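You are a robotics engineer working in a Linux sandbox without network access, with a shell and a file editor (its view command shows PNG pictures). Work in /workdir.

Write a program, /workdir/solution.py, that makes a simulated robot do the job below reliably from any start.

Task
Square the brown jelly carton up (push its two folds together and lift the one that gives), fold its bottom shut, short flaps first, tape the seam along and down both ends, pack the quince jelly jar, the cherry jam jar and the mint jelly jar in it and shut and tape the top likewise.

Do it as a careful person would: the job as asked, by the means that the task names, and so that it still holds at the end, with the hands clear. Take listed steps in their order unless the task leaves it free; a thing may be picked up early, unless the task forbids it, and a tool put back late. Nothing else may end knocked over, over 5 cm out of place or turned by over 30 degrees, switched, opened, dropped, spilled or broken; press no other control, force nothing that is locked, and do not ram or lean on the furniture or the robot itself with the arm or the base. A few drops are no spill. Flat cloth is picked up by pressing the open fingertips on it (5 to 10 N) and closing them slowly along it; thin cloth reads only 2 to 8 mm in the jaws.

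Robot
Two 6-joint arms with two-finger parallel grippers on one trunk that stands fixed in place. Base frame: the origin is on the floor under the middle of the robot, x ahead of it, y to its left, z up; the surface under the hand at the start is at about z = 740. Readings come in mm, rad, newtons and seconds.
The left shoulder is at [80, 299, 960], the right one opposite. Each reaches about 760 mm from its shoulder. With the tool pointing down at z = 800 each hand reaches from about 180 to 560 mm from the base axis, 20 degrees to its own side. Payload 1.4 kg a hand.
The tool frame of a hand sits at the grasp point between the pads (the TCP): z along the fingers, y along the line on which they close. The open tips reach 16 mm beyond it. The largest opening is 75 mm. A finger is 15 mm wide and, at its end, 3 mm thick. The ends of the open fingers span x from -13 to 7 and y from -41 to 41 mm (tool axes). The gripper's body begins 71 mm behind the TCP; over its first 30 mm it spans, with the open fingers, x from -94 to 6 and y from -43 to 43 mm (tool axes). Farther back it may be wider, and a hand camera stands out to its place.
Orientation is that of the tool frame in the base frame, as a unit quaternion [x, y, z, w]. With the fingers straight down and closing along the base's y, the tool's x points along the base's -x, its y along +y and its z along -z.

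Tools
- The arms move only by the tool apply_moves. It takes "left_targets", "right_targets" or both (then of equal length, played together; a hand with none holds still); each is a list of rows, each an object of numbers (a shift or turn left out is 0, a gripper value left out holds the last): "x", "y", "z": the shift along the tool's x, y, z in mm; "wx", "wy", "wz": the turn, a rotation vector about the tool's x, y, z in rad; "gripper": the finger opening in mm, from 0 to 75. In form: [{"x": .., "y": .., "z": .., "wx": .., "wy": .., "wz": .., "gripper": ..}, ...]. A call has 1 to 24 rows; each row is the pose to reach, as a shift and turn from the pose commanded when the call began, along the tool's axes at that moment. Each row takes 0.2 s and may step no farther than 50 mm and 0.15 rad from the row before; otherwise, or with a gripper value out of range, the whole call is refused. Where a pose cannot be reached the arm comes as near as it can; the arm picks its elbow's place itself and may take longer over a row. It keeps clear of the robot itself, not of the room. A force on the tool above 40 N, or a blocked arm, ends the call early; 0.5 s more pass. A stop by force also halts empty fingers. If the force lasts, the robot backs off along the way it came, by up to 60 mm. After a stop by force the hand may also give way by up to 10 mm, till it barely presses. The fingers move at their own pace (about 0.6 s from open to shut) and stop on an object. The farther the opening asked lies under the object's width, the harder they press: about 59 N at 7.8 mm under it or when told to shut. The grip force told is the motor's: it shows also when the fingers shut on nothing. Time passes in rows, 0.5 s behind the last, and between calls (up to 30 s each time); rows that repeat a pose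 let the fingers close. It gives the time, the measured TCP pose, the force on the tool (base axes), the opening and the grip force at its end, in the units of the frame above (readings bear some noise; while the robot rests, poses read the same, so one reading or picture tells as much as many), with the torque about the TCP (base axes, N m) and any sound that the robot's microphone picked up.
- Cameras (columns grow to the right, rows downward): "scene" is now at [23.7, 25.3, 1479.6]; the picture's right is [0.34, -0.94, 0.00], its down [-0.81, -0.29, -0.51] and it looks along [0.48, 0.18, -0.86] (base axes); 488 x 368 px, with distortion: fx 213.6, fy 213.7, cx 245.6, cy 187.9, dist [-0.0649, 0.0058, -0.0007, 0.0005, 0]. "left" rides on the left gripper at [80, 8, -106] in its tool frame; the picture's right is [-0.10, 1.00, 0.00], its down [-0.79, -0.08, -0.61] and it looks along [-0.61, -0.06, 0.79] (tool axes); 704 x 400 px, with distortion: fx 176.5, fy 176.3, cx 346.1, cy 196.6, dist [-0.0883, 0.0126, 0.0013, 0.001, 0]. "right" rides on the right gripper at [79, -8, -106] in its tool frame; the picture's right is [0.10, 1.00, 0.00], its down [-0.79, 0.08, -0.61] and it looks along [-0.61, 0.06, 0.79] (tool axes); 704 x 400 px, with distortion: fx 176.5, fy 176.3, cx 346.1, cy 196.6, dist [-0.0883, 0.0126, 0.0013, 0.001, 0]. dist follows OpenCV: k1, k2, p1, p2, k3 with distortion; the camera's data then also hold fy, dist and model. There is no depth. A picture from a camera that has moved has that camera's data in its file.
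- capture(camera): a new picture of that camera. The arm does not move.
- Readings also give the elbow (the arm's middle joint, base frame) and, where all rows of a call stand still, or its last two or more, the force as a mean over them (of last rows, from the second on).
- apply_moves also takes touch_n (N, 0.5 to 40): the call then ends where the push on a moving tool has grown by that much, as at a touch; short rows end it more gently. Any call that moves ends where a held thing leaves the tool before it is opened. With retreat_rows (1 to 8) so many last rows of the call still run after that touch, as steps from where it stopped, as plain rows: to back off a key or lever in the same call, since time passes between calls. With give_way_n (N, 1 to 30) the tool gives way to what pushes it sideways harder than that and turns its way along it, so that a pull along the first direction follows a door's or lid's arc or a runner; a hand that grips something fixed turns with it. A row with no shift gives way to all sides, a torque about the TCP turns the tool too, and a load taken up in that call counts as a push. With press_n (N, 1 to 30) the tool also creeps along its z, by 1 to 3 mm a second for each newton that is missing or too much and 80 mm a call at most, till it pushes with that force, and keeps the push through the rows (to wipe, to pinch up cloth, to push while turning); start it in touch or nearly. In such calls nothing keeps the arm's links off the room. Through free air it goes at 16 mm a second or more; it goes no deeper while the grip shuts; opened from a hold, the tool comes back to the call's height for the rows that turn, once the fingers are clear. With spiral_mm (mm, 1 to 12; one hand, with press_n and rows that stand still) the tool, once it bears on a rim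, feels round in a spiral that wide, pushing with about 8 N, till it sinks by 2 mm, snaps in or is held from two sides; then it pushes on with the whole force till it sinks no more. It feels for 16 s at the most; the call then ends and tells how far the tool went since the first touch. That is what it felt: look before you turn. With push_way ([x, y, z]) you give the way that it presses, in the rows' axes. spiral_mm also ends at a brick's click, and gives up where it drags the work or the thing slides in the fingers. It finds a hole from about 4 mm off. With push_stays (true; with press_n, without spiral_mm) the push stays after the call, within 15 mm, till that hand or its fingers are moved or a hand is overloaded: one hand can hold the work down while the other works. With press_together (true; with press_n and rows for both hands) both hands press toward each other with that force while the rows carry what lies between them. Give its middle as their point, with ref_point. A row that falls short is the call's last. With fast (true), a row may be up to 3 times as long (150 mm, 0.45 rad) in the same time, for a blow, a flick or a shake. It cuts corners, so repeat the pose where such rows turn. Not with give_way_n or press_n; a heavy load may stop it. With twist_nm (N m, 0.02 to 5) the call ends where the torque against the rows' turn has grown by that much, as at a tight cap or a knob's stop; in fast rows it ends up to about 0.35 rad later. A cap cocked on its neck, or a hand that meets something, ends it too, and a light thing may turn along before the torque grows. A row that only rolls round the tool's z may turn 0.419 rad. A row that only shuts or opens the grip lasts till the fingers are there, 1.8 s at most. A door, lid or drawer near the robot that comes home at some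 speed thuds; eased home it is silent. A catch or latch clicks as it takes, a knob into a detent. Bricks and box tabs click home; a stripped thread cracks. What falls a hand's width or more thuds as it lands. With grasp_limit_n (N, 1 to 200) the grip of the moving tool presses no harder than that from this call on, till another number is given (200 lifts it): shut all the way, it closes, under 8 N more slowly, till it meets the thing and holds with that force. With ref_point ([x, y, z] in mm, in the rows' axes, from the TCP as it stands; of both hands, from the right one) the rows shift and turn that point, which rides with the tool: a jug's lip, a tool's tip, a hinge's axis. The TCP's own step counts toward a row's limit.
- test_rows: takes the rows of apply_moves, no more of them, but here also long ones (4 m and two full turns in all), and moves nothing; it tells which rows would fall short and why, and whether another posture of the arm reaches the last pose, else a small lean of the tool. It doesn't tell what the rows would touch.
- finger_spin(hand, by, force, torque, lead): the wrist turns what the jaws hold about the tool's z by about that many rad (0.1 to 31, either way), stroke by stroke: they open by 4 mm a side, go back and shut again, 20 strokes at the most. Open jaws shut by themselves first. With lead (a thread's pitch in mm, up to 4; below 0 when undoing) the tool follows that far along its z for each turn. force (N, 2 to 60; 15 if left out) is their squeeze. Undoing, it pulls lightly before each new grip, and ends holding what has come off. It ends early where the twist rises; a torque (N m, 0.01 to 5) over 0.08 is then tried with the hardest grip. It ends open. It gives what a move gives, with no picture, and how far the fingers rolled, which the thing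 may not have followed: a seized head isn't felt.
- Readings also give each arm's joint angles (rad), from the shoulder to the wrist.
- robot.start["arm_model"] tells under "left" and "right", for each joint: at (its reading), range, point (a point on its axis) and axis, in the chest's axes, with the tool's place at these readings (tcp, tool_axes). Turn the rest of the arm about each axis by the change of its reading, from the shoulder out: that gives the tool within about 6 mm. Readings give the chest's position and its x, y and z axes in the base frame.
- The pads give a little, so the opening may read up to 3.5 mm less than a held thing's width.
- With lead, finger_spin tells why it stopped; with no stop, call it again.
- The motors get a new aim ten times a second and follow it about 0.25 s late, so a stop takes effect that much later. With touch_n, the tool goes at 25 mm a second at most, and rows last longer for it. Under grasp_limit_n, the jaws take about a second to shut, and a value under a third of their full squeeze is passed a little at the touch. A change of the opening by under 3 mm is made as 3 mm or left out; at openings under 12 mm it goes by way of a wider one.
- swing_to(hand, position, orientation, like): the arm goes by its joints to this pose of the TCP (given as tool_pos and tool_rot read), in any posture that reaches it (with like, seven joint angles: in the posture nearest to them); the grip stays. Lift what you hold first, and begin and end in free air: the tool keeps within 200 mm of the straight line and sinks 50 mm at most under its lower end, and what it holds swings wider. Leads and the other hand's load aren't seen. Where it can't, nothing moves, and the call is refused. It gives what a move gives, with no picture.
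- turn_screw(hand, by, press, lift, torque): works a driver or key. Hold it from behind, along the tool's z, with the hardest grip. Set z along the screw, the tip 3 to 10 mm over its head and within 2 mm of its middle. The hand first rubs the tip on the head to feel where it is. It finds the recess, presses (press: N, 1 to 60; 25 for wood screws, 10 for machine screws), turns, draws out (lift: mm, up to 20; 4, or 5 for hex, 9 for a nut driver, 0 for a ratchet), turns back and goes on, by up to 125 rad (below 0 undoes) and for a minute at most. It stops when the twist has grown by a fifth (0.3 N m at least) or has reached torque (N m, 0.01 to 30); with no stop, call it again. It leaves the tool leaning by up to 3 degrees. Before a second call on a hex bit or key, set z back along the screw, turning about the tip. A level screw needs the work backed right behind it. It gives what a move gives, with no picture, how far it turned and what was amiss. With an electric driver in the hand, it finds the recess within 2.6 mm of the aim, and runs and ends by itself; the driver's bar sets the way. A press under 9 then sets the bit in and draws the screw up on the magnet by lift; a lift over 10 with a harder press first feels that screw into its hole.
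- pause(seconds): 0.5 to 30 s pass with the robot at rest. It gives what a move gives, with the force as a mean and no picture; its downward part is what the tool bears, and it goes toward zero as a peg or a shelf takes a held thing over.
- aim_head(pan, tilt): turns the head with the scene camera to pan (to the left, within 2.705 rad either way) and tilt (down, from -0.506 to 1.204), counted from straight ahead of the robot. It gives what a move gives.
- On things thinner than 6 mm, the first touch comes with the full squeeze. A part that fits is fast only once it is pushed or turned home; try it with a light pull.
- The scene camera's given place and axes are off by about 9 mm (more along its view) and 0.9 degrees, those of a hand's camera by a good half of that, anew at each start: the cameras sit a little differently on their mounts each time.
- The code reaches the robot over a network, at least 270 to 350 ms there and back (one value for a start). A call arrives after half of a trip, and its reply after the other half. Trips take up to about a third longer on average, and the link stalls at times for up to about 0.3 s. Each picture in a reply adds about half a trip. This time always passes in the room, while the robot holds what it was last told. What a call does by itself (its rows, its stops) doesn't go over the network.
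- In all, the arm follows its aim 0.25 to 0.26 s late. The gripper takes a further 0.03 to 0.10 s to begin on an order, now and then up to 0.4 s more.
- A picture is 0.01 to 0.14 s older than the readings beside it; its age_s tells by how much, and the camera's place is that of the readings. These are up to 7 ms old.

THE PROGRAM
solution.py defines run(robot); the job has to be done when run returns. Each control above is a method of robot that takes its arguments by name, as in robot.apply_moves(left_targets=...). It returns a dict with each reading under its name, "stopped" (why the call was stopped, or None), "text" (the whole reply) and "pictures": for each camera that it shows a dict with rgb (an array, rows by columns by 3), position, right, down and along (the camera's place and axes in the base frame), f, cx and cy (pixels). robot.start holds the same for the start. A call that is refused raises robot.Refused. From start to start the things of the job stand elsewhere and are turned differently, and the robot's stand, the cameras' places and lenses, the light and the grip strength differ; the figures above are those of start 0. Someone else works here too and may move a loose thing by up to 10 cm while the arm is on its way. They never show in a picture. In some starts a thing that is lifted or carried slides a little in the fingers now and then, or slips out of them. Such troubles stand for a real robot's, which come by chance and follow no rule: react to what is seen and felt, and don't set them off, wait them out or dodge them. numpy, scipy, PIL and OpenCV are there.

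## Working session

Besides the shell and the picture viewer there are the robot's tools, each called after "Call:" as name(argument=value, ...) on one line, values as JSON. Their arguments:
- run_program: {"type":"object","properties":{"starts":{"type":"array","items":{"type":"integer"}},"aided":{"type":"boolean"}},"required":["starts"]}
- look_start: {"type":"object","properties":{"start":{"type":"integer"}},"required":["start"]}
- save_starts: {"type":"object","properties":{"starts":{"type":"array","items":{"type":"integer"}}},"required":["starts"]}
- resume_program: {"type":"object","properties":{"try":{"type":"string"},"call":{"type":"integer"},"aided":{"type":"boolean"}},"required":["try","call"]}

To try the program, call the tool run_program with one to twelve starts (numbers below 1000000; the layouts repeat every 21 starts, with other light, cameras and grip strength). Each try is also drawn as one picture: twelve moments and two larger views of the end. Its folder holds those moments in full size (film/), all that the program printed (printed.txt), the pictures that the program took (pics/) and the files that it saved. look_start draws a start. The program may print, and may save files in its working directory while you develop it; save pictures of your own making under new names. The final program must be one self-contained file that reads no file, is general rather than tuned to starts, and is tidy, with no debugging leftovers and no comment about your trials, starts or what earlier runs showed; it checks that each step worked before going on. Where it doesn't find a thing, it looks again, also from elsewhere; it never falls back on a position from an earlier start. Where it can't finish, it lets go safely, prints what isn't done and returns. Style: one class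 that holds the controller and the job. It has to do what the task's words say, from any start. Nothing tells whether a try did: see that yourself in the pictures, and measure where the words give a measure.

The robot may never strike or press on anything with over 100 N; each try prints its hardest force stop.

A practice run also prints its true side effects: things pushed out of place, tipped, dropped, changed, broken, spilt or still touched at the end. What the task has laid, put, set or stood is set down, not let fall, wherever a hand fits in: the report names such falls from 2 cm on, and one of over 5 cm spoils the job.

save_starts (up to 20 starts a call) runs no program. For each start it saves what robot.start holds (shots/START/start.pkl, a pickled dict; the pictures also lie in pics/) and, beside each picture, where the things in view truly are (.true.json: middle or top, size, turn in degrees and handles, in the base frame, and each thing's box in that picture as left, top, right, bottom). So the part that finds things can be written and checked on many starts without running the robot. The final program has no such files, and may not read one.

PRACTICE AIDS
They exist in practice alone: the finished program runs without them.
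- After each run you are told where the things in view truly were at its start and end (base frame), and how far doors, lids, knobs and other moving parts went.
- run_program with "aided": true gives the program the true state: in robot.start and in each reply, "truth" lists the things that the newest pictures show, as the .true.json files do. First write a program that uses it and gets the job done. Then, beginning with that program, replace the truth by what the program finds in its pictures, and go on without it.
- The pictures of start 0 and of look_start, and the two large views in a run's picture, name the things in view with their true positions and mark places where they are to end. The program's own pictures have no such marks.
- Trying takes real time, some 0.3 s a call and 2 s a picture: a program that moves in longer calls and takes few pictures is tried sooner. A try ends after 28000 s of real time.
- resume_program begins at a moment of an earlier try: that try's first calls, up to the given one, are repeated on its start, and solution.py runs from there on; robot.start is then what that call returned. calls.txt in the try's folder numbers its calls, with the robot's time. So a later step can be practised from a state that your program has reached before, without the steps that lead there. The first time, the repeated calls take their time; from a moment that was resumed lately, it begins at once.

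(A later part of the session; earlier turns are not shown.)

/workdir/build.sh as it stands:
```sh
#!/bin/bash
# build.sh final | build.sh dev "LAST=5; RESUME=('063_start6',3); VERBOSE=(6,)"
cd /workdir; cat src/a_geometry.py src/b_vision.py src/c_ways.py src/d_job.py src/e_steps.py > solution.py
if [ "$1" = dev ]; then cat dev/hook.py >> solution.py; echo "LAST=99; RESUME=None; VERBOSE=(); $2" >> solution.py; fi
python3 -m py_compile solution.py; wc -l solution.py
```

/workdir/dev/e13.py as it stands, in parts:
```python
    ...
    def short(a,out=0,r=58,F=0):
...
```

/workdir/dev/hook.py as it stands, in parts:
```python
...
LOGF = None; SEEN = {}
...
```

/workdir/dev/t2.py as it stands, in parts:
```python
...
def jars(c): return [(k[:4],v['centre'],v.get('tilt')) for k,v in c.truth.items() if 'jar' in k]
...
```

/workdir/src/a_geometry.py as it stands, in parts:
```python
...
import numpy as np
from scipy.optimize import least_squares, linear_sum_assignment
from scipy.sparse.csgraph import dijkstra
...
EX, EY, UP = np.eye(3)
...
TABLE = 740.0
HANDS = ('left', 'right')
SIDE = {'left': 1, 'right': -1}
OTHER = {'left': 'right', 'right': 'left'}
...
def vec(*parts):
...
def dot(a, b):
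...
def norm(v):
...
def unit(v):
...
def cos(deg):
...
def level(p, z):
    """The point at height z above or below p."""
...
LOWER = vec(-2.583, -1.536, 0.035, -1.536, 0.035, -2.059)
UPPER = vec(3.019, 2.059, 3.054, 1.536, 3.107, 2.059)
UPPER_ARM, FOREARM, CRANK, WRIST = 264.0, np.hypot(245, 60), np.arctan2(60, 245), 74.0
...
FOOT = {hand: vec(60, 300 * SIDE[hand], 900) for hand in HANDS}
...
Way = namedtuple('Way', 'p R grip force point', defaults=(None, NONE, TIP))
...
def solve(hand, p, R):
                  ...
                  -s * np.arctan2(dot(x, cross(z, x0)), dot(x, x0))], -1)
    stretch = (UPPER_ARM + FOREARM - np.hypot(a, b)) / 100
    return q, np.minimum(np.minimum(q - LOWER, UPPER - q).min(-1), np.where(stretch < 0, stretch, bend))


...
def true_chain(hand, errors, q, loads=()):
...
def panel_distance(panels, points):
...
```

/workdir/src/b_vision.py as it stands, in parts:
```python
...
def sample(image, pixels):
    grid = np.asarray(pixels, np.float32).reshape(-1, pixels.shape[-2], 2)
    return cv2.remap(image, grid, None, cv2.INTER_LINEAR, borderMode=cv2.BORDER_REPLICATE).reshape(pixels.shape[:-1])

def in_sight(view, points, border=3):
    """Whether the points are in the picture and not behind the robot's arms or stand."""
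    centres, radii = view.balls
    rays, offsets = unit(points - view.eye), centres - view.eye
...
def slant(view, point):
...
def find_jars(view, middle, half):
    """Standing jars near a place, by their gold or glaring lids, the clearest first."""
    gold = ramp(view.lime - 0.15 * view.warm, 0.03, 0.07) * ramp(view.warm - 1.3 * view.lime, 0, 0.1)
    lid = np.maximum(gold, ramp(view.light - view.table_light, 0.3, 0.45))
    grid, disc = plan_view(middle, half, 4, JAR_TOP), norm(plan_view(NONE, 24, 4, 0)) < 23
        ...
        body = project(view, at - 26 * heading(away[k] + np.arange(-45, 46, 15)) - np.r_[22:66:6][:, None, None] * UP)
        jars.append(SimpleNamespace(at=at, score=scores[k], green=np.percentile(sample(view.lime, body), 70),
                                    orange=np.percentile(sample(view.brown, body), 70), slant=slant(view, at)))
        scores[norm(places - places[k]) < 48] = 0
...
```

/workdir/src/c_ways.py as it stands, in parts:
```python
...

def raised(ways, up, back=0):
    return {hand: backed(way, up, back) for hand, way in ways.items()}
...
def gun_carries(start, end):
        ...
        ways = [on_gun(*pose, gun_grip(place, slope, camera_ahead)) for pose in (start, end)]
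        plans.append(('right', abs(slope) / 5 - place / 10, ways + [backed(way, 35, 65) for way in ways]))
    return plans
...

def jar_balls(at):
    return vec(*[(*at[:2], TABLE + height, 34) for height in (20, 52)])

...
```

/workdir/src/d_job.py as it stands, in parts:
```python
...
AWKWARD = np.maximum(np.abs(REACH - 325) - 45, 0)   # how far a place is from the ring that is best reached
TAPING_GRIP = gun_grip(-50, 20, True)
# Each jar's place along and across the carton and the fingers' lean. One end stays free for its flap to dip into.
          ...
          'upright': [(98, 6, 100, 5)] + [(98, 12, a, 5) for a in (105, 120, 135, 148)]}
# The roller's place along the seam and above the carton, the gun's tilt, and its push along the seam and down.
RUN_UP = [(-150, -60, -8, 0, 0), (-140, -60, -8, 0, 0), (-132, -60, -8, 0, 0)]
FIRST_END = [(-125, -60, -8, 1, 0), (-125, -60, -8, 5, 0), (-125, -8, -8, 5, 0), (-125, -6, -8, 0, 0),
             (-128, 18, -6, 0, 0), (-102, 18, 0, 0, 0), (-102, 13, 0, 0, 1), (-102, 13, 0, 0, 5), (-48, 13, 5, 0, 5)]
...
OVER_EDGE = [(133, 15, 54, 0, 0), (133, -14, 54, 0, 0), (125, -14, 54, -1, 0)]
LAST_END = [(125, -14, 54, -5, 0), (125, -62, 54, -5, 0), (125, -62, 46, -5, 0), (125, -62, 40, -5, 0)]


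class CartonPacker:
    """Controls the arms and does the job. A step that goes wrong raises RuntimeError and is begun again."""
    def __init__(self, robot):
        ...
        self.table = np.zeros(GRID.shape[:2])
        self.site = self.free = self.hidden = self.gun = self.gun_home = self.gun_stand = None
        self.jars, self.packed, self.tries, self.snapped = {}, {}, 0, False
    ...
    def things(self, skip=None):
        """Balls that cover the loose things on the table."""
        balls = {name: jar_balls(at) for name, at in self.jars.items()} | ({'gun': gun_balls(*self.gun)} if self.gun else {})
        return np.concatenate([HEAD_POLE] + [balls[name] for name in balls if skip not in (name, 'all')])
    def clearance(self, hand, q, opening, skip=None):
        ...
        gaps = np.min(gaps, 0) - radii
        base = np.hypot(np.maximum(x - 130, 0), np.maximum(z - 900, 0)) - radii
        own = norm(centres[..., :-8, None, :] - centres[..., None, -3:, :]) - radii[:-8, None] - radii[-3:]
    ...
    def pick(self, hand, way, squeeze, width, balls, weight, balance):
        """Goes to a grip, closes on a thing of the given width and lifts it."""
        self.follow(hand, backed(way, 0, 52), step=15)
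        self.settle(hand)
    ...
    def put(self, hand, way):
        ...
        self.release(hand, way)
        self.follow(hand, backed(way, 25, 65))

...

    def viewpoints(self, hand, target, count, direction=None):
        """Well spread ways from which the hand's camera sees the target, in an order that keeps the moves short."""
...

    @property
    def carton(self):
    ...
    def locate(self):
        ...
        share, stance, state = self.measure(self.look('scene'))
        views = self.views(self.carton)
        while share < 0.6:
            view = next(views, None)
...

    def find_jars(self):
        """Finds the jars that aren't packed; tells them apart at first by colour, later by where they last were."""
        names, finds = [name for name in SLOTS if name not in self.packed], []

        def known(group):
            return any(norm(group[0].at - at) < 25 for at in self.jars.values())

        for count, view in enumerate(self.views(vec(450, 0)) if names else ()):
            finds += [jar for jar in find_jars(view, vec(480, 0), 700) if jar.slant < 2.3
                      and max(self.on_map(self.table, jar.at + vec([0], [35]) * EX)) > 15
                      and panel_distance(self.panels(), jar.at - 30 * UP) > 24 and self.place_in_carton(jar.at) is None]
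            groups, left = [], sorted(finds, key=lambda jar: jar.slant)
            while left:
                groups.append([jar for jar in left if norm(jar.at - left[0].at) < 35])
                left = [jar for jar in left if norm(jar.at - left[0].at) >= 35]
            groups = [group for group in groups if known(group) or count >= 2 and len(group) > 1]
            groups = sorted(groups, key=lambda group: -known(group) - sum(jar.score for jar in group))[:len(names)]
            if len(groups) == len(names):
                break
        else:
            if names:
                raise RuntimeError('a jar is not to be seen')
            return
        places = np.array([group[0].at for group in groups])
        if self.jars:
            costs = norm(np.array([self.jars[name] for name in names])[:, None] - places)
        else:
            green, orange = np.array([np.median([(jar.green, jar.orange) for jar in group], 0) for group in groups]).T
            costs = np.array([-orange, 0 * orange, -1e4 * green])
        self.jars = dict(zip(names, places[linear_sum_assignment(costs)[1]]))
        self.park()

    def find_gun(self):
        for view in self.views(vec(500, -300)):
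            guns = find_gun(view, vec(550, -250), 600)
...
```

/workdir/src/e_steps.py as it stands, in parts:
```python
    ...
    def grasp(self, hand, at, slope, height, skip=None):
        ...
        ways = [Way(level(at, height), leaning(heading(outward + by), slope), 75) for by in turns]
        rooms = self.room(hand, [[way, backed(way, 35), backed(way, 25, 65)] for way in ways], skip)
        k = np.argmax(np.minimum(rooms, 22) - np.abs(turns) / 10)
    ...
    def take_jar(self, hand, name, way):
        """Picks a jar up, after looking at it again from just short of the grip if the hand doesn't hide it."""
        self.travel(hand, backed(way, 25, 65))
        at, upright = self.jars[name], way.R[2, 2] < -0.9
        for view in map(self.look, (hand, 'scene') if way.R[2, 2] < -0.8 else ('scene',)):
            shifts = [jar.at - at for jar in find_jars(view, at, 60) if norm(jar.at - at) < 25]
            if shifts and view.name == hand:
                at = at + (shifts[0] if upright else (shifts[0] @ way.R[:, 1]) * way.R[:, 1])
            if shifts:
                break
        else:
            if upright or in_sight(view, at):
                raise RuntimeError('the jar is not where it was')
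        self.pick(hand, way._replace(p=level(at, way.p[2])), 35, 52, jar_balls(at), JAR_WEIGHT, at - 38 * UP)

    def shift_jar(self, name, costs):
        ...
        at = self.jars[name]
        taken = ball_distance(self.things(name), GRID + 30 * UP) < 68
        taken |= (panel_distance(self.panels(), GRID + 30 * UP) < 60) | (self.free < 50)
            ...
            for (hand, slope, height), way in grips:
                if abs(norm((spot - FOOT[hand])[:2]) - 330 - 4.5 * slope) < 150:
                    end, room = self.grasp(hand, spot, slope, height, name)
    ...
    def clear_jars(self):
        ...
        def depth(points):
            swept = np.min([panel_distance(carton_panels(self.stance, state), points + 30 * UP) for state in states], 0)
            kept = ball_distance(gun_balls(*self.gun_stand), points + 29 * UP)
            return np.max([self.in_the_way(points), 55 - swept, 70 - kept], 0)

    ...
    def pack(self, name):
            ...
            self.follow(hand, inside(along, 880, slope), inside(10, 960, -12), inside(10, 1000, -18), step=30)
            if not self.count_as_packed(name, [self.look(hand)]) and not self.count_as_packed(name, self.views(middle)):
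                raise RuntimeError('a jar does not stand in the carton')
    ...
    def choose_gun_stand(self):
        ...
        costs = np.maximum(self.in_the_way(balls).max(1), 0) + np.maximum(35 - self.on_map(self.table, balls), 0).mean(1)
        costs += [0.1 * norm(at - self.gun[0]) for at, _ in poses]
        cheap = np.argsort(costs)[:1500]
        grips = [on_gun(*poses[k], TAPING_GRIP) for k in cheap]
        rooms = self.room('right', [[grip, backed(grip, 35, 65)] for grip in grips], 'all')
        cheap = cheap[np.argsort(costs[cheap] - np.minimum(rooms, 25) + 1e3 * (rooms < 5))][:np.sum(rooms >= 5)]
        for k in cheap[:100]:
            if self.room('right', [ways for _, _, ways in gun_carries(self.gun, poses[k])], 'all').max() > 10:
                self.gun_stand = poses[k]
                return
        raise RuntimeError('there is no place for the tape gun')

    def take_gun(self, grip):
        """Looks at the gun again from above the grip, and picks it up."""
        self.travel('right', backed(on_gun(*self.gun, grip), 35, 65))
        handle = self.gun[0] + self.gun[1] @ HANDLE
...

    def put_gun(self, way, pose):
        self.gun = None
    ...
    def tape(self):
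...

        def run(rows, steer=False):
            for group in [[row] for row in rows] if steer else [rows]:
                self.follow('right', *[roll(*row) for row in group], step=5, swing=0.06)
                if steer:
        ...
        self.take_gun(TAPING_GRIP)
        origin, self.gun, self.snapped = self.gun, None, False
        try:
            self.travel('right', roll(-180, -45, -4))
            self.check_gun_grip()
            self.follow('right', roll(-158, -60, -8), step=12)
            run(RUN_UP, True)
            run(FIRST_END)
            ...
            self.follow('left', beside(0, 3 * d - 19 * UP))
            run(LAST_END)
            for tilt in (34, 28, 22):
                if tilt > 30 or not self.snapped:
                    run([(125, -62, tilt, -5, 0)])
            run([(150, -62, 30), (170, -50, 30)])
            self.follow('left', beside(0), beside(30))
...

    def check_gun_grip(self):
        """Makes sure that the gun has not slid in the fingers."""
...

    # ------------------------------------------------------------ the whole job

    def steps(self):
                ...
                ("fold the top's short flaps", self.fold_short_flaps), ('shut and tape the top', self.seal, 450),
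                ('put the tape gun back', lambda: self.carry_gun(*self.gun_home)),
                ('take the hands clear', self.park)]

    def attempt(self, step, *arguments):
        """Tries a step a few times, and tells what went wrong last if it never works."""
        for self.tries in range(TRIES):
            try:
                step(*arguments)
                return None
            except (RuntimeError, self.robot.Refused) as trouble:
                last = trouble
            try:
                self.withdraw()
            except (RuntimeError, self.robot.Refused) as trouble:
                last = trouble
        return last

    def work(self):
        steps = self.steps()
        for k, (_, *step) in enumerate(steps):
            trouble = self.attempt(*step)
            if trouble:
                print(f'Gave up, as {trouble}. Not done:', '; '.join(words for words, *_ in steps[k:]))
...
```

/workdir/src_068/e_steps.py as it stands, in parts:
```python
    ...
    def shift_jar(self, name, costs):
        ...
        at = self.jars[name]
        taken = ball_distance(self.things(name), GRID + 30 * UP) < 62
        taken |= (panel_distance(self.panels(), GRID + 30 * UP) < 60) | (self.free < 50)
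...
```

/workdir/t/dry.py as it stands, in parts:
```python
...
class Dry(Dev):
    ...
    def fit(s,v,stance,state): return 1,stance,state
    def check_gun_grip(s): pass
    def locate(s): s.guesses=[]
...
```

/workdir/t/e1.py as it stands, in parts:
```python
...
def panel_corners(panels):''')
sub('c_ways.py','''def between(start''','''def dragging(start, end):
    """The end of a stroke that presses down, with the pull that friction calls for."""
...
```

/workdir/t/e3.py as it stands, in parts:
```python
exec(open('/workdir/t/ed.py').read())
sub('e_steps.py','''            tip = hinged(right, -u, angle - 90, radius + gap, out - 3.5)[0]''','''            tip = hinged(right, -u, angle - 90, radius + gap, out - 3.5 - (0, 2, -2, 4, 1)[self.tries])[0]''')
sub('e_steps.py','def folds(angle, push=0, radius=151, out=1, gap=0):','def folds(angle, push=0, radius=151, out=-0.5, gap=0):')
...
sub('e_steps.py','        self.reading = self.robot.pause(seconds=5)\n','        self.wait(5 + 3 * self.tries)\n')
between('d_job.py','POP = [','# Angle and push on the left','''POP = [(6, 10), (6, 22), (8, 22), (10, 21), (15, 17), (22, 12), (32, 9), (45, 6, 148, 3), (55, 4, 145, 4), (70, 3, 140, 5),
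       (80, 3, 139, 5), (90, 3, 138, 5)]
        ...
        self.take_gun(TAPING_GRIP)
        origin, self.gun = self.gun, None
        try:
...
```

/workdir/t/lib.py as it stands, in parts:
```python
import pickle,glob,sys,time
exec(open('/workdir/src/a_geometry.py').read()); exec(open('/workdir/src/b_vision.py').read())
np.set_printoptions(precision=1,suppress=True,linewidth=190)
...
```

```bash
cd /workdir && cp -r src src_072 && cat > /tmp/e.py <<'E'
exec(open('/workdir/t/ed.py').read())
A,B,C,D,S='a_geometry.py','b_vision.py','c_ways.py','d_job.py','e_steps.py'
sub(A,"from scipy.optimize","from scipy.ndimage import map_coordinates\nfrom scipy.optimize")
between(B,"    grid = np.asarray(pixels, np.float32)","\n\ndef in_sight","    return map_coordinates(image, np.moveaxis(pixels, -1, 0)[::-1], order=1, mode='nearest')\n")
sub(B,"""    gold = ramp(view.lime - 0.15 * view.warm, 0.03, 0.07) * ramp(view.warm - 1.3 * view.lime, 0, 0.1)
    lid = np.maximum(gold, ramp(view.light - view.table_light, 0.3, 0.45))""",
"""    bright, yellow = view.light - view.table_light, ramp(view.lime - 0.15 * view.warm, 0.03, 0.07)
    gold = yellow * np.maximum(ramp(view.warm - 1.3 * view.lime, 0, 0.1), ramp(bright, 0.1, 0.2))
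    lid = np.maximum(gold, ramp(bright, 0.3, 0.45))""")
sub(A,"""    stretch = (UPPER_ARM + FOREARM - np.hypot(a, b)) / 100
    return q, np.minimum(np.minimum(q - LOWER, UPPER - q).min(-1), np.where(stretch < 0, stretch, bend))""",
"""    stretch = (UPPER_ARM + FOREARM - np.hypot(a, b)) / 100
    return q, np.minimum(np.minimum(q - LOWER, UPPER - q).min(-1), stretch)""")
E
python3 /tmp/e.py; cat > t/j1.py <<'E'
exec(open('/workdir/t/lib.py').read())
new=find_jars; S2=sample
exec(open('/workdir/src_072/b_vision.py').read()); old=find_jars; sample=S2
import itertools, collections
C=collections.Counter()
def views():
    yield from start_views()
    for s in (22,24,25,26,30,33,34,37):
        yield from itertools.islice(run_views('072_start%d'%s),0,None,4)
for run,v,T in views():
    J=[np.array(t['centre'])+36*UP for t in T if 'jar' in t['name'] and not t.get('tilt') and t['centre'][2]<778]
    allj=[np.array(t['centre'])+36*UP for t in T if 'jar' in t['name']]
    for nm,f in (('old',old),('new',new)):
        F=[j for j in f(v,vec(480,0),700) if j.slant<2.3 and 200<j.at[0]<950 and abs(j.at[1])<650]
        cam='scene' if v.name=='scene' else 'hand'
        for j in J:
            if in_sight(v,j,12) and slant(v,j)<1.8:
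                ok=any(norm(f.at-j)<60 for f in F); C[nm,cam,'hit' if ok else 'miss']+=1
                if not ok and nm=='new' and cam=='scene': C['missed',run,tuple(j[:2]//20*20)]+=1
        for f_ in F:
            if not any(norm(f_.at-j)<90 for j in allj): C[nm,cam,'false']+=1
for k in sorted(C,key=str): print(k,C[k])
E
time python3 t/j1.py
```

```text
('missed', '072_start25', (np.float64(220.0), np.float64(560.0))) 1
('missed', 's3', (np.float64(420.0), np.float64(-480.0))) 1
('new', 'hand', 'false') 24
('new', 'hand', 'hit') 112
('new', 'hand', 'miss') 17
('new', 'scene', 'false') 406
('new', 'scene', 'hit') 226
('new', 'scene', 'miss') 2
('old', 'hand', 'false') 24
('old', 'hand', 'hit') 112
('old', 'hand', 'miss') 17
('old', 'scene', 'false') 406
('old', 'scene', 'hit') 216
('old', 'scene', 'miss') 12
real	1m29.208s
user	1m38.331s
sys	0m1.890s
```

```bash
cd /workdir && cat > t/j2.py <<'E'
exec(open('/workdir/t/lib.py').read())
import itertools, collections
C=collections.defaultdict(list); H=[]
def views():
    yield from start_views(('scene',))
    for s in (22,24,25,26,30,33,34,37):
        yield from itertools.islice(run_views('072_start%d'%s,('scene',)),0,None,5)
for run,v,T in views():
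    allj=[np.array(t['centre'])+36*UP for t in T if 'jar' in t['name']]
    for j in find_jars(v,vec(480,0),700):
        if not(j.slant<2.3 and 200<j.at[0]<950 and abs(j.at[1])<650): continue
        if any(norm(j.at-a)<90 for a in allj): H.append(j.score)
        else: C[run].append((*j.at[:2].round().astype(int).tolist(),round(float(j.score),2)))
print(np.percentile(H,[0,2,5,10,25,50]).round(2).tolist())
for k in C: print(k,len(C[k]),sorted(C[k],key=lambda x:-x[2])[:6])
E
python3 t/j2.py
```

```text
[0.48, 0.54, 0.66, 0.75, 0.89, 0.99]
s0 8 [(846, 106, 0.87), (654, -625, 0.73), (671, -577, 0.52), (894, -181, 0.51), (759, -359, 0.49), (805, -277, 0.49)]
s1 1 [(928, -612, 0.77)]
s2 6 [(844, -209, 0.82), (608, -618, 0.78), (626, -574, 0.48), (699, -405, 0.48), (729, -354, 0.48), (656, -485, 0.47)]
s3 6 [(570, 633, 0.85), (784, 203, 0.55), (586, 576, 0.49), (604, 506, 0.48), (650, 405, 0.48), (677, 352, 0.48)]
s4 7 [(824, -212, 0.76), (593, -599, 0.5), (689, -389, 0.5), (727, -324, 0.48), (619, -514, 0.47), (657, -443, 0.47)]
s5 6 [(586, -559, 0.82), (820, -155, 0.53), (603, -512, 0.5), (642, -404, 0.48), (694, -312, 0.48), (669, -355, 0.46)]
s6 8 [(928, 514, 0.76), (788, 632, 0.48), (780, -546, 0.47), (872, -441, 0.47), (832, -488, 0.47), (834, 582, 0.46)]
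s7 11 [(817, -11, 0.83), (873, -264, 0.58), (851, 584, 0.57), (818, -312, 0.55), (909, 542, 0.53), (712, -458, 0.5)]
s8 4 [(899, -452, 0.54), (865, -475, 0.51), (670, -649, 0.48), (712, -600, 0.47)]
s9 9 [(901, 116, 0.67), (641, 508, 0.58), (935, 91, 0.51), (764, 267, 0.5), (735, 311, 0.5), (800, 219, 0.48)]
s10 5 [(870, -344, 0.76), (736, -535, 0.49), (842, -384, 0.49), (704, -592, 0.47), (778, -458, 0.47)]
s12 4 [(894, -398, 0.81), (737, -559, 0.48), (684, -628, 0.48), (769, -520, 0.46)]
s13 5 [(781, -239, 0.55), (599, -564, 0.49), (665, -420, 0.49), (627, -497, 0.48), (684, -376, 0.45)]
s14 4 [(796, -617, 0.5), (836, -569, 0.48), (903, -498, 0.47), (868, -531, 0.46)]
s15 1 [(854, -522, 0.57)]
s16 6 [(831, -287, 0.64), (730, -408, 0.48), (638, -570, 0.48), (692, -472, 0.48), (662, -524, 0.47), (767, -354, 0.45)]
s17 1 [(895, -611, 0.49)]
s18 4 [(926, -471, 0.76), (887, -518, 0.54), (809, -591, 0.47), (776, -636, 0.47)]
s19 1 [(934, -595, 0.52)]
072_start22 15 [(646, 559, 0.78), (788, 647, 0.72), (660, 278, 0.68), (500, 548, 0.65), (481, 560, 0.62), (234, -442, 0.55)]
072_start24 6 [(473, -295, 0.74), (594, -242, 0.66), (490, -343, 0.65), (598, -66, 0.58), (582, -185, 0.53), (451, -241, 0.5)]
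072_start25 16 [(448, 12, 0.99), (628, 2, 0.87), (692, -590, 0.83), (693, 584, 0.82), (638, -487, 0.79), (288, -625, 0.74)]
072_start26 8 [(915, -150, 0.81), (548, -542, 0.79), (448, -15, 0.69), (690, -341, 0.49), (733, -293, 0.47), (575, -493, 0.47)]
072_start30 84 [(693, 540, 0.88), (527, 554, 0.85), (607, -372, 0.84), (663, 20, 0.83), (660, 564, 0.81), (862, -628, 0.8)]
072_start33 2 [(347, 208, 0.79), (317, -300, 0.61)]
072_start34 17 [(471, 363, 0.88), (568, -56, 0.83), (796, 312, 0.77), (826, 285, 0.71), (672, 552, 0.69), (746, 454, 0.66)]
072_start37 13 [(593, -19, 0.92), (623, 530, 0.79), (631, -42, 0.75), (479, 526, 0.62), (466, -600, 0.54), (777, 587, 0.51)]
```

```bash
cd /workdir && cat > /tmp/e.py <<'E'
exec(open('/workdir/t/ed.py').read())
A,B,C,D,S='a_geometry.py','b_vision.py','c_ways.py','d_job.py','e_steps.py'
sub(B,"""        jars.append(SimpleNamespace(at=at, score=scores[k], green=np.percentile(sample(view.lime, body), 70),
                                    orange=np.percentile(sample(view.brown, body), 70), slant=slant(view, at)))""",
"""        green, orange = (np.percentile(sample(image, body), 70) for image in (view.lime, view.brown))
        jars.append(SimpleNamespace(at=at, score=scores[k], green=green, orange=orange, slant=slant(view, at), eye=view.eye))""")
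sub(D,"TAPING_GRIP =","SEARCH = [vec(x, y, TABLE) for x, y in ((480, -560), (480, 560), (600, -200), (600, 200), (300, 0))]\nTAPING_GRIP =")
between(D,"    def viewpoints(","    @property",'''    def viewpoints(self, hand, target, count, direction=None, within=42):
        """Well spread ways from which the hand's camera sees the target, in an order that keeps the moves short."""
        q = self.random.uniform((-0.9, -0.3, 0.7, -1.35, 0.3, -1.85), (1.3, 1.1, 2.4, 1.35, 2.8, 1.85), (80000, 6))
        p, R = true_chain(hand, self.errors(hand), q)[:2]
        eye = p + R @ self.mounts[hand][0]
        rays = unit(target - eye)
        good = (dot(rays, R[..., 2]) > cos(22 if direction is None else 40)) & (eye[:, 2] > 920) & (norm(target - eye) < 480)
        if direction is not None:
            good &= (np.abs(dot(rays, R[..., 0]) + 0.12) < 0.15) & (rays @ direction > cos(within))
        good &= (p[:, 2] > 880) & (SIDE[hand] * p[:, 1] > -120) & (norm(p[:, :2]) < 640)
        good[good] = self.clearance(hand, q[good], 75) > 25
        q, p, R, chosen, last = q[good], p[good], R[good], [0] if good.any() else [], self.joints(hand)
        while 0 < len(chosen) < count:
            chosen.append(norm(q[:, None] - q[chosen]).min(1).argmax())
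        while chosen:
            k = chosen.pop(norm((q[chosen] - last) * LEVERS).argmin())
            last = q[k]
            yield Way(p[k], R[k], 75)

    def views(self, targets=()):
        """Views from the parked robot, and after them, for as long as more are asked for, from above the targets."""
        self.park()
        for name in ('scene', *HANDS):
            yield self.look(name)
        for target in targets:
            hand = 'left' if target[1] > 0 else 'right'
            self.park(OTHER[hand])
            for way in self.viewpoints(hand, level(target, TABLE), 2, -UP):
                self.travel(hand, way)
                yield self.look(hand)
                yield self.look('scene')

''')
sub(D,"views = self.views(self.carton)\n        while","views = self.views([self.carton, *SEARCH])\n        while")
sub(D,"""        views = self.views(self.carton)
        bare = np.any([bare_table(next(views), GRID) for _ in range(3)], 0)""","""        bare = np.any([bare_table(view, GRID) for view in self.views()], 0)""")
between(D,"    def find_jars(self)","        places = np.array([group[0].at",'''    def find_jars(self):
        """Finds the jars that aren't packed; tells them apart at first by colour, later by where they last were."""
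        names, finds, groups = [name for name in SLOTS if name not in self.packed], [], []

        def known(group):
            return any(norm(group[0].at - at) < 25 for at in self.jars.values())

        def sure(group):
            return known(group) or any(norm(jar.eye - group[0].eye) > 50 for jar in group)

        def targets():
            yield from (at for at in self.jars.values() if all(norm(jar.at - at) > 25 for jar in finds))
            for spot in SEARCH:
                yield from [group[0].at for group in groups if not sure(group) and group[0].score > 0.6][:1]
                yield spot

        if not names:
            return
        for count, view in enumerate(self.views(targets())):
            finds += [jar for jar in find_jars(view, vec(480, 0), 700) if jar.slant < 2.3
                      and max(self.on_map(self.table, jar.at + vec([0], [35]) * EX)) > 15
                      and panel_distance(self.panels(), jar.at - 30 * UP) > 24 and self.place_in_carton(jar.at) is None]
            groups, left = [], sorted(finds, key=lambda jar: jar.slant)
            while left:
                groups.append([jar for jar in left if norm(jar.at - left[0].at) < 35])
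                left = [jar for jar in left if norm(jar.at - left[0].at) >= 35]
            groups.sort(key=lambda group: (known(group), sure(group), max(jar.score for jar in group)), reverse=True)
            if sum(map(sure if count >= 2 else known, groups)) >= len(names):
                break
        else:
            raise RuntimeError('a jar is not to be seen')
        groups = groups[:len(names)]
''')
sub(D,"for view in self.views(vec(500, -300)):","for view in self.views([self.gun[0], *SEARCH] if self.gun else SEARCH):")
sub(S,"self.count_as_packed(name, self.views(middle))","self.count_as_packed(name, self.views([middle]))")
# margins
sub(D,"balls = {name: jar_balls(at) for name, at in self.jars.items()} |","balls = {name: jar_balls(at, 44) for name, at in self.jars.items()} |")
sub(C,"""def jar_balls(at):
    return vec(*[(*at[:2], TABLE + height, 34)""","""def jar_balls(at, radius=34):
    return vec(*[(*at[:2], TABLE + height, radius)""")
sub(S,"GRID + 30 * UP) < 68","GRID + 30 * UP) < 62")
sub(D,"np.maximum(x - 130, 0)","np.maximum(x - 140, 0)")
sub(S,"if abs(norm((spot - FOOT[hand])[:2]) - 330 - 4.5 * slope) < 150:","if abs(norm((spot - FOOT[hand])[:2]) - 330 - 4.5 * slope) < 150 and SIDE[hand] * spot[1] > -200:")
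sub(C,"""        plans.append(('right', abs(slope) / 5 - place / 10, ways + [backed(way, 35, 65) for way in ways]))""",
"""        plans.append(('right', abs(slope) / 5 - place / 10, [*ways, *[way for grip in ways for way in run_up(grip)]]))""")
sub(C,"def raised(",'''def run_up(way):
    """The ways through which the hand comes to a grip."""
    return [backed(way, 35, 65), backed(way, 0, 52)]


def raised(''')
sub(S,"[[way, backed(way, 35), backed(way, 25, 65)] for way in ways]","[[way, backed(way, 35), *run_up(way)] for way in ways]")
sub(S,"self.travel(hand, backed(way, 25, 65))\n        at, upright","self.travel(hand, run_up(way)[0])\n        at, upright")
sub(D,"self.follow(hand, backed(way, 0, 52), step=15)","self.follow(hand, run_up(way)[1], step=15)")
sub(D,"self.follow(hand, backed(way, 25, 65))","self.follow(hand, run_up(way)[0])")
sub(S,"self.travel('right', backed(on_gun(*self.gun, grip), 35, 65))","self.travel('right', run_up(on_gun(*self.gun, grip))[0])")
sub(S,"[[grip, backed(grip, 35, 65)] for grip in grips]","[[grip, *run_up(grip)] for grip in grips]")
between(S,"        at, upright = self.jars[name]","        self.pick(hand, way._replace(p=level(at",'''        at, upright = self.jars[name], way.R[2, 2] < -0.9
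        for view in map(self.look, (hand, 'scene') if way.R[2, 2] < -0.8 else ('scene',)):
            near = [jar for jar in find_jars(view, at, 130) if ball_distance(self.things(name), jar.at) > 0]
            shifts = [jar.at - at for jar in near if norm(jar.at - at) < 25]
            if shifts and view.name == hand:
                at = at + (shifts[0] if upright else (shifts[0] @ way.R[:, 1]) * way.R[:, 1])
            if shifts:
                break
        else:
            if upright or in_sight(view, at) or not self.tries and any(jar.score > 0.8 for jar in near):
                raise RuntimeError('the jar is not where it was')
''')
# room for the hand at the gun
sub(S,"""            if self.room('right', [ways for _, _, ways in gun_carries(self.gun, poses[k])], 'all').max() > 10:
                self.gun_stand = poses[k]
                return
""","""            carries = gun_carries(self.gun, poses[k])
            if self.room('right', [ways for _, _, ways in carries], 'all').max() > 10:
                grip = on_gun(*poses[k], TAPING_GRIP)
                joints = [self.solve('right', way.p, way.R)[0] for way in (grip, *run_up(grip), *self.best(carries, 'all')[1])]
                hands = [np.column_stack(self.balls('right', q, grip.grip)) for q in joints]
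                self.gun_stand, self.gun_room = poses[k], np.concatenate([gun_balls(*poses[k]), *hands])
                return
""")
sub(S,"costs += [0.1 * norm(at - self.gun[0]) for at, _ in poses]","costs += 20 * self.on_map(self.hidden, balls).mean(1) + [0.1 * norm(at - self.gun[0]) for at, _ in poses]")
sub(S,"kept = ball_distance(gun_balls(*self.gun_stand), points + 29 * UP)","kept = ball_distance(self.gun_room, points + 45 * UP)")
sub(S,"55 - swept, 70 - kept]","55 - swept, 58 - kept]")
sub(D,"self.gun_home = self.gun_stand = None","self.gun_home = self.gun_stand = self.gun_room = None")
# taping
sub(D,"RUN_UP = [(-150, -60, -8, 0, 0), (-140, -60, -8, 0, 0), (-132, -60, -8, 0, 0)]\nFIRST_END = [(-125, -60, -8, 1, 0), (-125, -60, -8, 5, 0),",
      "TO_WALL = [(-150, -LEG, -8, 0, 0), (-140, -LEG, -8, 0, 0), (-132, -LEG, -8, 0, 0)]\nFIRST_END = [(-125, -LEG, -8, 1, 0), (-125, -LEG, -8, 5, 0),")
sub(D,"# The roller's place along the seam","LEG = 47    # how far the tape goes down the ends\n# The roller's place along the seam")
sub(D,"(125, -62, 54, -5, 0), (125, -62, 46, -5, 0), (125, -62, 40, -5, 0)]","(125, -LEG, 54, -5, 0), (125, -LEG, 46, -5, 0), (125, -LEG, 40, -5, 0)]")
sub(S,"run(RUN_UP, True)","run(TO_WALL, True)")
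sub(S,"roll(-158, -60, -8)","roll(-158, -LEG, -8)")
sub(S,"run([(125, -62, tilt, -5, 0)])","run([(125, -LEG, tilt, -5, 0)])")
sub(S,"run([(150, -62, 30), (170, -50, 30)])","run([(150, -LEG, 30), (170, 12 - LEG, 30)])")
sub(S,"            run(LAST_END)\n","            run(LAST_END)\n            self.snapped = False\n")
sub(S,"origin, self.gun, self.snapped = self.gun, None, False","origin, self.gun = self.gun, None")
sub(S,"            self.check_gun_grip()\n","            top += (3 - 1.4 * self.gun_shift()[2]) * i\n")
between(S,"    def check_gun_grip","    # ------------------------------------------------------------ the whole",'''    def gun_shift(self):
        """How the gun sits in the fingers; the roller is off by more than the hub, being farther from them."""
        view = self.look('right')
        p, R = true_chain('right', self.errors('right'), view.q, view.loads)[:2]
        axes = R @ TAPING_GRIP.R.T
        shift = hub_shift(view, p - axes @ TAPING_GRIP.p, axes)
        if norm(shift) > 9:
            raise RuntimeError('the tape gun has slid in the fingers')
        return shift

    def check_tape(self):
        """Looks whether the tape lies along the seam and down both ends."""
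        self.locate()
        middle, d, i = self.carton_frame()
        top = middle + 53 * UP
        shares = [taped(self.look('scene'), top, d, i, (-100, 100))]
        for hand in HANDS:
            edge = top + 113 * SIDE[hand] * d
            for way in self.viewpoints(hand, edge - 25 * UP, 1, -SIDE[hand] * d, 55):
                self.travel(hand, way)
                shares.append(taped(self.look(hand), edge, -UP, i, (10, 32)))
            self.park()
        if np.any(np.array(shares) < 0.7):
            raise RuntimeError('the tape does not hold')

''')
between(S,"    def attempt(self","\n\ndef run(",'''    def attempt(self, step, *arguments):
        """Tries a step a few times, and tells what went wrong last if it never works."""
        for self.tries in range(TRIES):
            trouble = failure(step, *arguments)
            if not trouble or all(failure(self.withdraw) for _ in range(TRIES)):
                break
        return trouble

    def work(self):
        """Does the steps in their order; after one that fails for good, only those that tidy up."""
        undone, steps = [], self.steps()
        for words, *step in steps:
            if undone and (words, *step) not in steps[-2:]:
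                undone.append(words)
            elif trouble := self.attempt(*step):
                undone.append(f'{words} ({trouble})')
        if undone:
            print('Not done:', '; '.join(undone))
''')
sub(D,"class CartonPacker:",'''def failure(action, *arguments):
    """Does something, and gives the error if it goes wrong."""
    try:
        action(*arguments)
    except Exception as error:
        return error
    return None


class CartonPacker:''')
sub(S,"('put the tape gun back', lambda: self.carry_gun(*self.gun_home)),","('put the tape gun back', self.return_gun),")
sub(S,"    def put_gun(",'''    def return_gun(self):
        if self.gun_home:
            self.carry_gun(*self.gun_home)

    def put_gun(''')
E
python3 /tmp/e.py; grep -n "snapped" src/*; sed -i 's/def check_gun_grip(s): pass/def gun_shift(s): return NONE/' t/dry.py; sed -n '/def withdraw/,/self.park()/p' src/d_job.py
```

```text
src/d_job.py:63:        self.jars, self.packed, self.tries, self.snapped = {}, {}, 0, False
src/d_job.py:115:            self.snapped |= 'snap' in self.reading['text']
src/e_steps.py:574:            self.snapped = False
src/e_steps.py:576:                if tilt > 30 or not self.snapped:
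    def withdraw(self):
        """Puts back what is held, and takes the hands off whatever they touch."""
        for hand in HANDS:
            if self.opening(hand) < 10:
                self.held[hand] = None
        self.move(raised(self.goal, 0))
        for hand in sorted(HANDS, key=lambda hand: self.held[hand] is not None):
            if self.held[hand]:
                self.put(hand, self.held[hand].origin)
            elif self.clearance(hand, self.joints(hand), self.opening(hand)) < 25:
                way = self.goal[hand]._replace(grip=min(75, self.opening(hand) + 15))
                away = [way for way in (backed(way, 10, 50), backed(way, 80, 50)) if self.solve(hand, *way[:2])[1] > -0.1]
                self.follow(hand, way, *away, step=20, grasp_limit_n=200)
        self.park()
```

```bash
cd /workdir && cat > /tmp/e.py <<'E'
exec(open('/workdir/t/ed.py').read())
A,B,C,D,S='a_geometry.py','b_vision.py','c_ways.py','d_job.py','e_steps.py'
sub(S,"            run(LAST_END)\n            self.snapped = False\n","            self.snapped = False\n            run(LAST_END)\n")
sub(D,"""                self.follow(hand, way, *away, step=20, grasp_limit_n=200)
        self.park()
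""","""                self.follow(hand, way, *away, step=20, grasp_limit_n=200)
            if self.held[OTHER[hand]]:
                self.park(hand)
        self.park()
""")
E
python3 /tmp/e.py; (python3 t/dryall.py 0 3 6 7 8 12 14 > tmp/d1.txt 2>&1 & python3 t/dryall.py 15 17 18 19 9 1 4 > tmp/d2.txt 2>&1; wait); cat tmp/d1.txt tmp/d2.txt | cut -c1-220
```

```text
#### 0 [562.1 146.    8. ] {'quince': [372.0, 409.0], 'cherry': [264.0, 201.0], 'mint': [477.0, -93.0]} (539, -306) 10
stand (array([ 600., -440.,  769.]), np.float64(45.0))
 time 815
#### 3 [ 513.8 -206.1  -83. ] {'quince': [329.0, -117.0], 'cherry': [556.0, 61.0], 'mint': [435.0, -468.0]} (539, -606) 10
stand (array([ 540., -580.,  769.]), np.float64(30.0))
 time 780
#### 6 [ 459.5  -47.4 -104. ] {'quince': [517.0, 249.0], 'cherry': [635.0, -6.0], 'mint': [336.0, -267.0]} [539.0, -406.0, 769.0] 10.0
stand (array([ 580., -460.,  769.]), np.float64(45.0))
 time 780
#### 7 [507.1 -39.3 -58. ] {'quince': [488.0, 300.0], 'cherry': [666.0, 246.0], 'mint': [383.0, -269.0]} (539, -506) 10
stand (array([ 520., -520.,  769.]), np.float64(45.0))
 time 791
#### 8 [ 426.7  -94.  -112. ] {'quince': [499.0, 202.0], 'cherry': [639.0, 112.0], 'mint': [588.0, -303.0]} (539, -506) 10
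stand (array([ 520., -520.,  769.]), np.float64(45.0))
 time 802
#### 12 [452.4 -10.1 163. ] {'quince': [760.0, 237.0], 'cherry': [544.0, 261.0], 'mint': [490.0, -302.0]} (539, -506) 10
stand (array([ 520., -520.,  769.]), np.float64(45.0))
 time 802
#### 14 [ 335.8    6.7 -179. ] {'quince': [594.0, 201.0], 'cherry': [392.0, 242.0], 'mint': [393.0, -243.0]} [539.0, -406.0, 769.0] 10.0
stand (array([ 580., -460.,  769.]), np.float64(45.0))
 time 813
#### 15 [ 492.9 -230.2  -96. ] {'quince': [607.0, 189.0], 'cherry': [512.0, 142.0], 'mint': [268.0, -332.0]} (539, -306) 10
stand (array([ 600., -440.,  769.]), np.float64(45.0))
 time 799
#### 17 [515.7 -35.9 -94. ] {'quince': [378.0, 227.0], 'cherry': [695.0, 165.0], 'mint': [485.0, -277.0]} [539.0, -406.0, 769.0] 10.0
stand (array([ 580., -460.,  769.]), np.float64(45.0))
 time 772
#### 18 [ 468.9 -110.1  -75. ] {'quince': [640.0, 177.0], 'cherry': [465.0, 223.0], 'mint': [316.0, -172.0]} (539, -606) 10
stand (array([ 540., -580.,  769.]), np.float64(30.0))
 time 791
#### 19 [ 511.2 -126.8 -117. ] {'quince': [526.0, 181.0], 'cherry': [671.0, 142.0], 'mint': [293.0, -161.0]} (539, -706) 10
stand (array([ 440., -680.,  769.]), np.float64(15.0))
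 time 804
#### 9 [ 511.  -286.4 -127. ] {'quince': [501.0, 48.0], 'cherry': [308.0, -180.0], 'mint': [299.0, -549.0]} (539, -706) 10
stand (array([ 440., -680.,  769.]), np.float64(15.0))
 time 785
#### 1 [ 520. -213.  -90.] {'quince': [481.0, 163.0], 'cherry': [571.0, 134.0], 'mint': [349.0, -183.0]} (589, -556) 10
stand (array([ 540., -580.,  769.]), np.float64(30.0))
 time 786
#### 4 [ 488.5   81.2 -124. ] {'quince': [346.0, 211.0], 'cherry': [486.0, 344.0], 'mint': [514.0, -170.0]} (539, -706) 10
stand (array([ 440., -680.,  769.]), np.float64(15.0))
 time 809
```

```bash
cd /workdir && cat > /tmp/a.py <<'E'
import sys; __name__='x'; exec(open('/workdir/t/dry.py').read())
vp=CartonPacker.viewpoints
def f(s,hand,target,*a):
    L=list(vp(s,hand,target,*a)); print('VP',hand,target,[(w.p,w.R[:,2].round(2).tolist()) for w in L]); return L
Dry.viewpoints=f; QUIET=True
import io; LOGF=io.StringIO()
J=dry(6,(460,-47,-104),dict(quince=(517,249),cherry=(635,-6),mint=(336,-267)),(539,-406,10))
for t in SEARCH+[vec(760,237,740),vec(540,-706,740),vec(240,560,740)]: J.viewpoints('left' if t[1]>0 else 'right',t,2,-UP)
E
python3 /tmp/a.py; ./build.sh dev "VERBOSE=(7,10,16)"
```

```text
stand (array([ 580., -460.,  769.]), np.float64(45.0))
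VP left [339.1  66.5 894.3] [(array([ 310.1,  195.3, 1036. ]), [0.43, -0.05, -0.9])]
VP right [534.9 -46.5 894.3] [(array([ 593.8, -118.4,  983.6]), [0.12, 0.94, -0.32])]
VP left [352.1  66.5 820.2] [(array([300.7,  62.2, 932.9]), [0.84, 0.13, -0.52])]
VP right [547.9 -46.5 820.2] [(array([ 554.6, -125.5,  948.7]), [0.04, 0.91, -0.42])]
VP right [ 480. -560.  740.] [(array([ 356.5, -490.5, 1006.6]), [0.6, -0.19, -0.77]), (array([ 393.3, -412.4, 1051.7]), [0.09, -0.59, -0.8])]
VP left [480. 560. 740.] [(array([441.5, 305.3, 994. ]), [0.16, 0.69, -0.7]), (array([341. , 493.7, 922.9]), [0.44, 0.26, -0.86])]
VP right [ 600. -200.  740.] [(array([ 551.2, -317. ,  970.8]), [0.27, 0.53, -0.81]), (array([ 500.4, -172.8,  971.5]), [0.73, -0.28, -0.63])]
VP left [600. 200. 740.] [(array([475.9, 293.8, 883.9]), [0.33, -0.49, -0.8]), (array([509.3, -16.1, 922.8]), [0.46, 0.2, -0.87])]
VP right [300.   0. 740.] [(array([ 395.3, -177.6, 1034.9]), [0.11, 0.85, -0.51]), (array([280.2,  40. , 928.6]), [0.25, 0.39, -0.89])]
VP left [760. 237. 740.] [(array([496.6, 351.7, 995.8]), [0.26, -0.63, -0.74]), (array([559.5, 172.9, 948.6]), [0.57, 0.17, -0.81])]
VP right [ 540. -706.  740.] [(array([ 406.7, -481.4,  989.2]), [0.1, -0.11, -0.99]), (array([ 303.9, -507.5,  973.7]), [-0.1, -0.56, -0.82])]
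VP left [240. 560. 740.] [(array([ 353.6,  478.8, 1017.9]), [0.07, 0.43, -0.9]), (array([347.4, 503.1, 911.8]), [0.47, 0.2, -0.86])]
2074 solution.py
```

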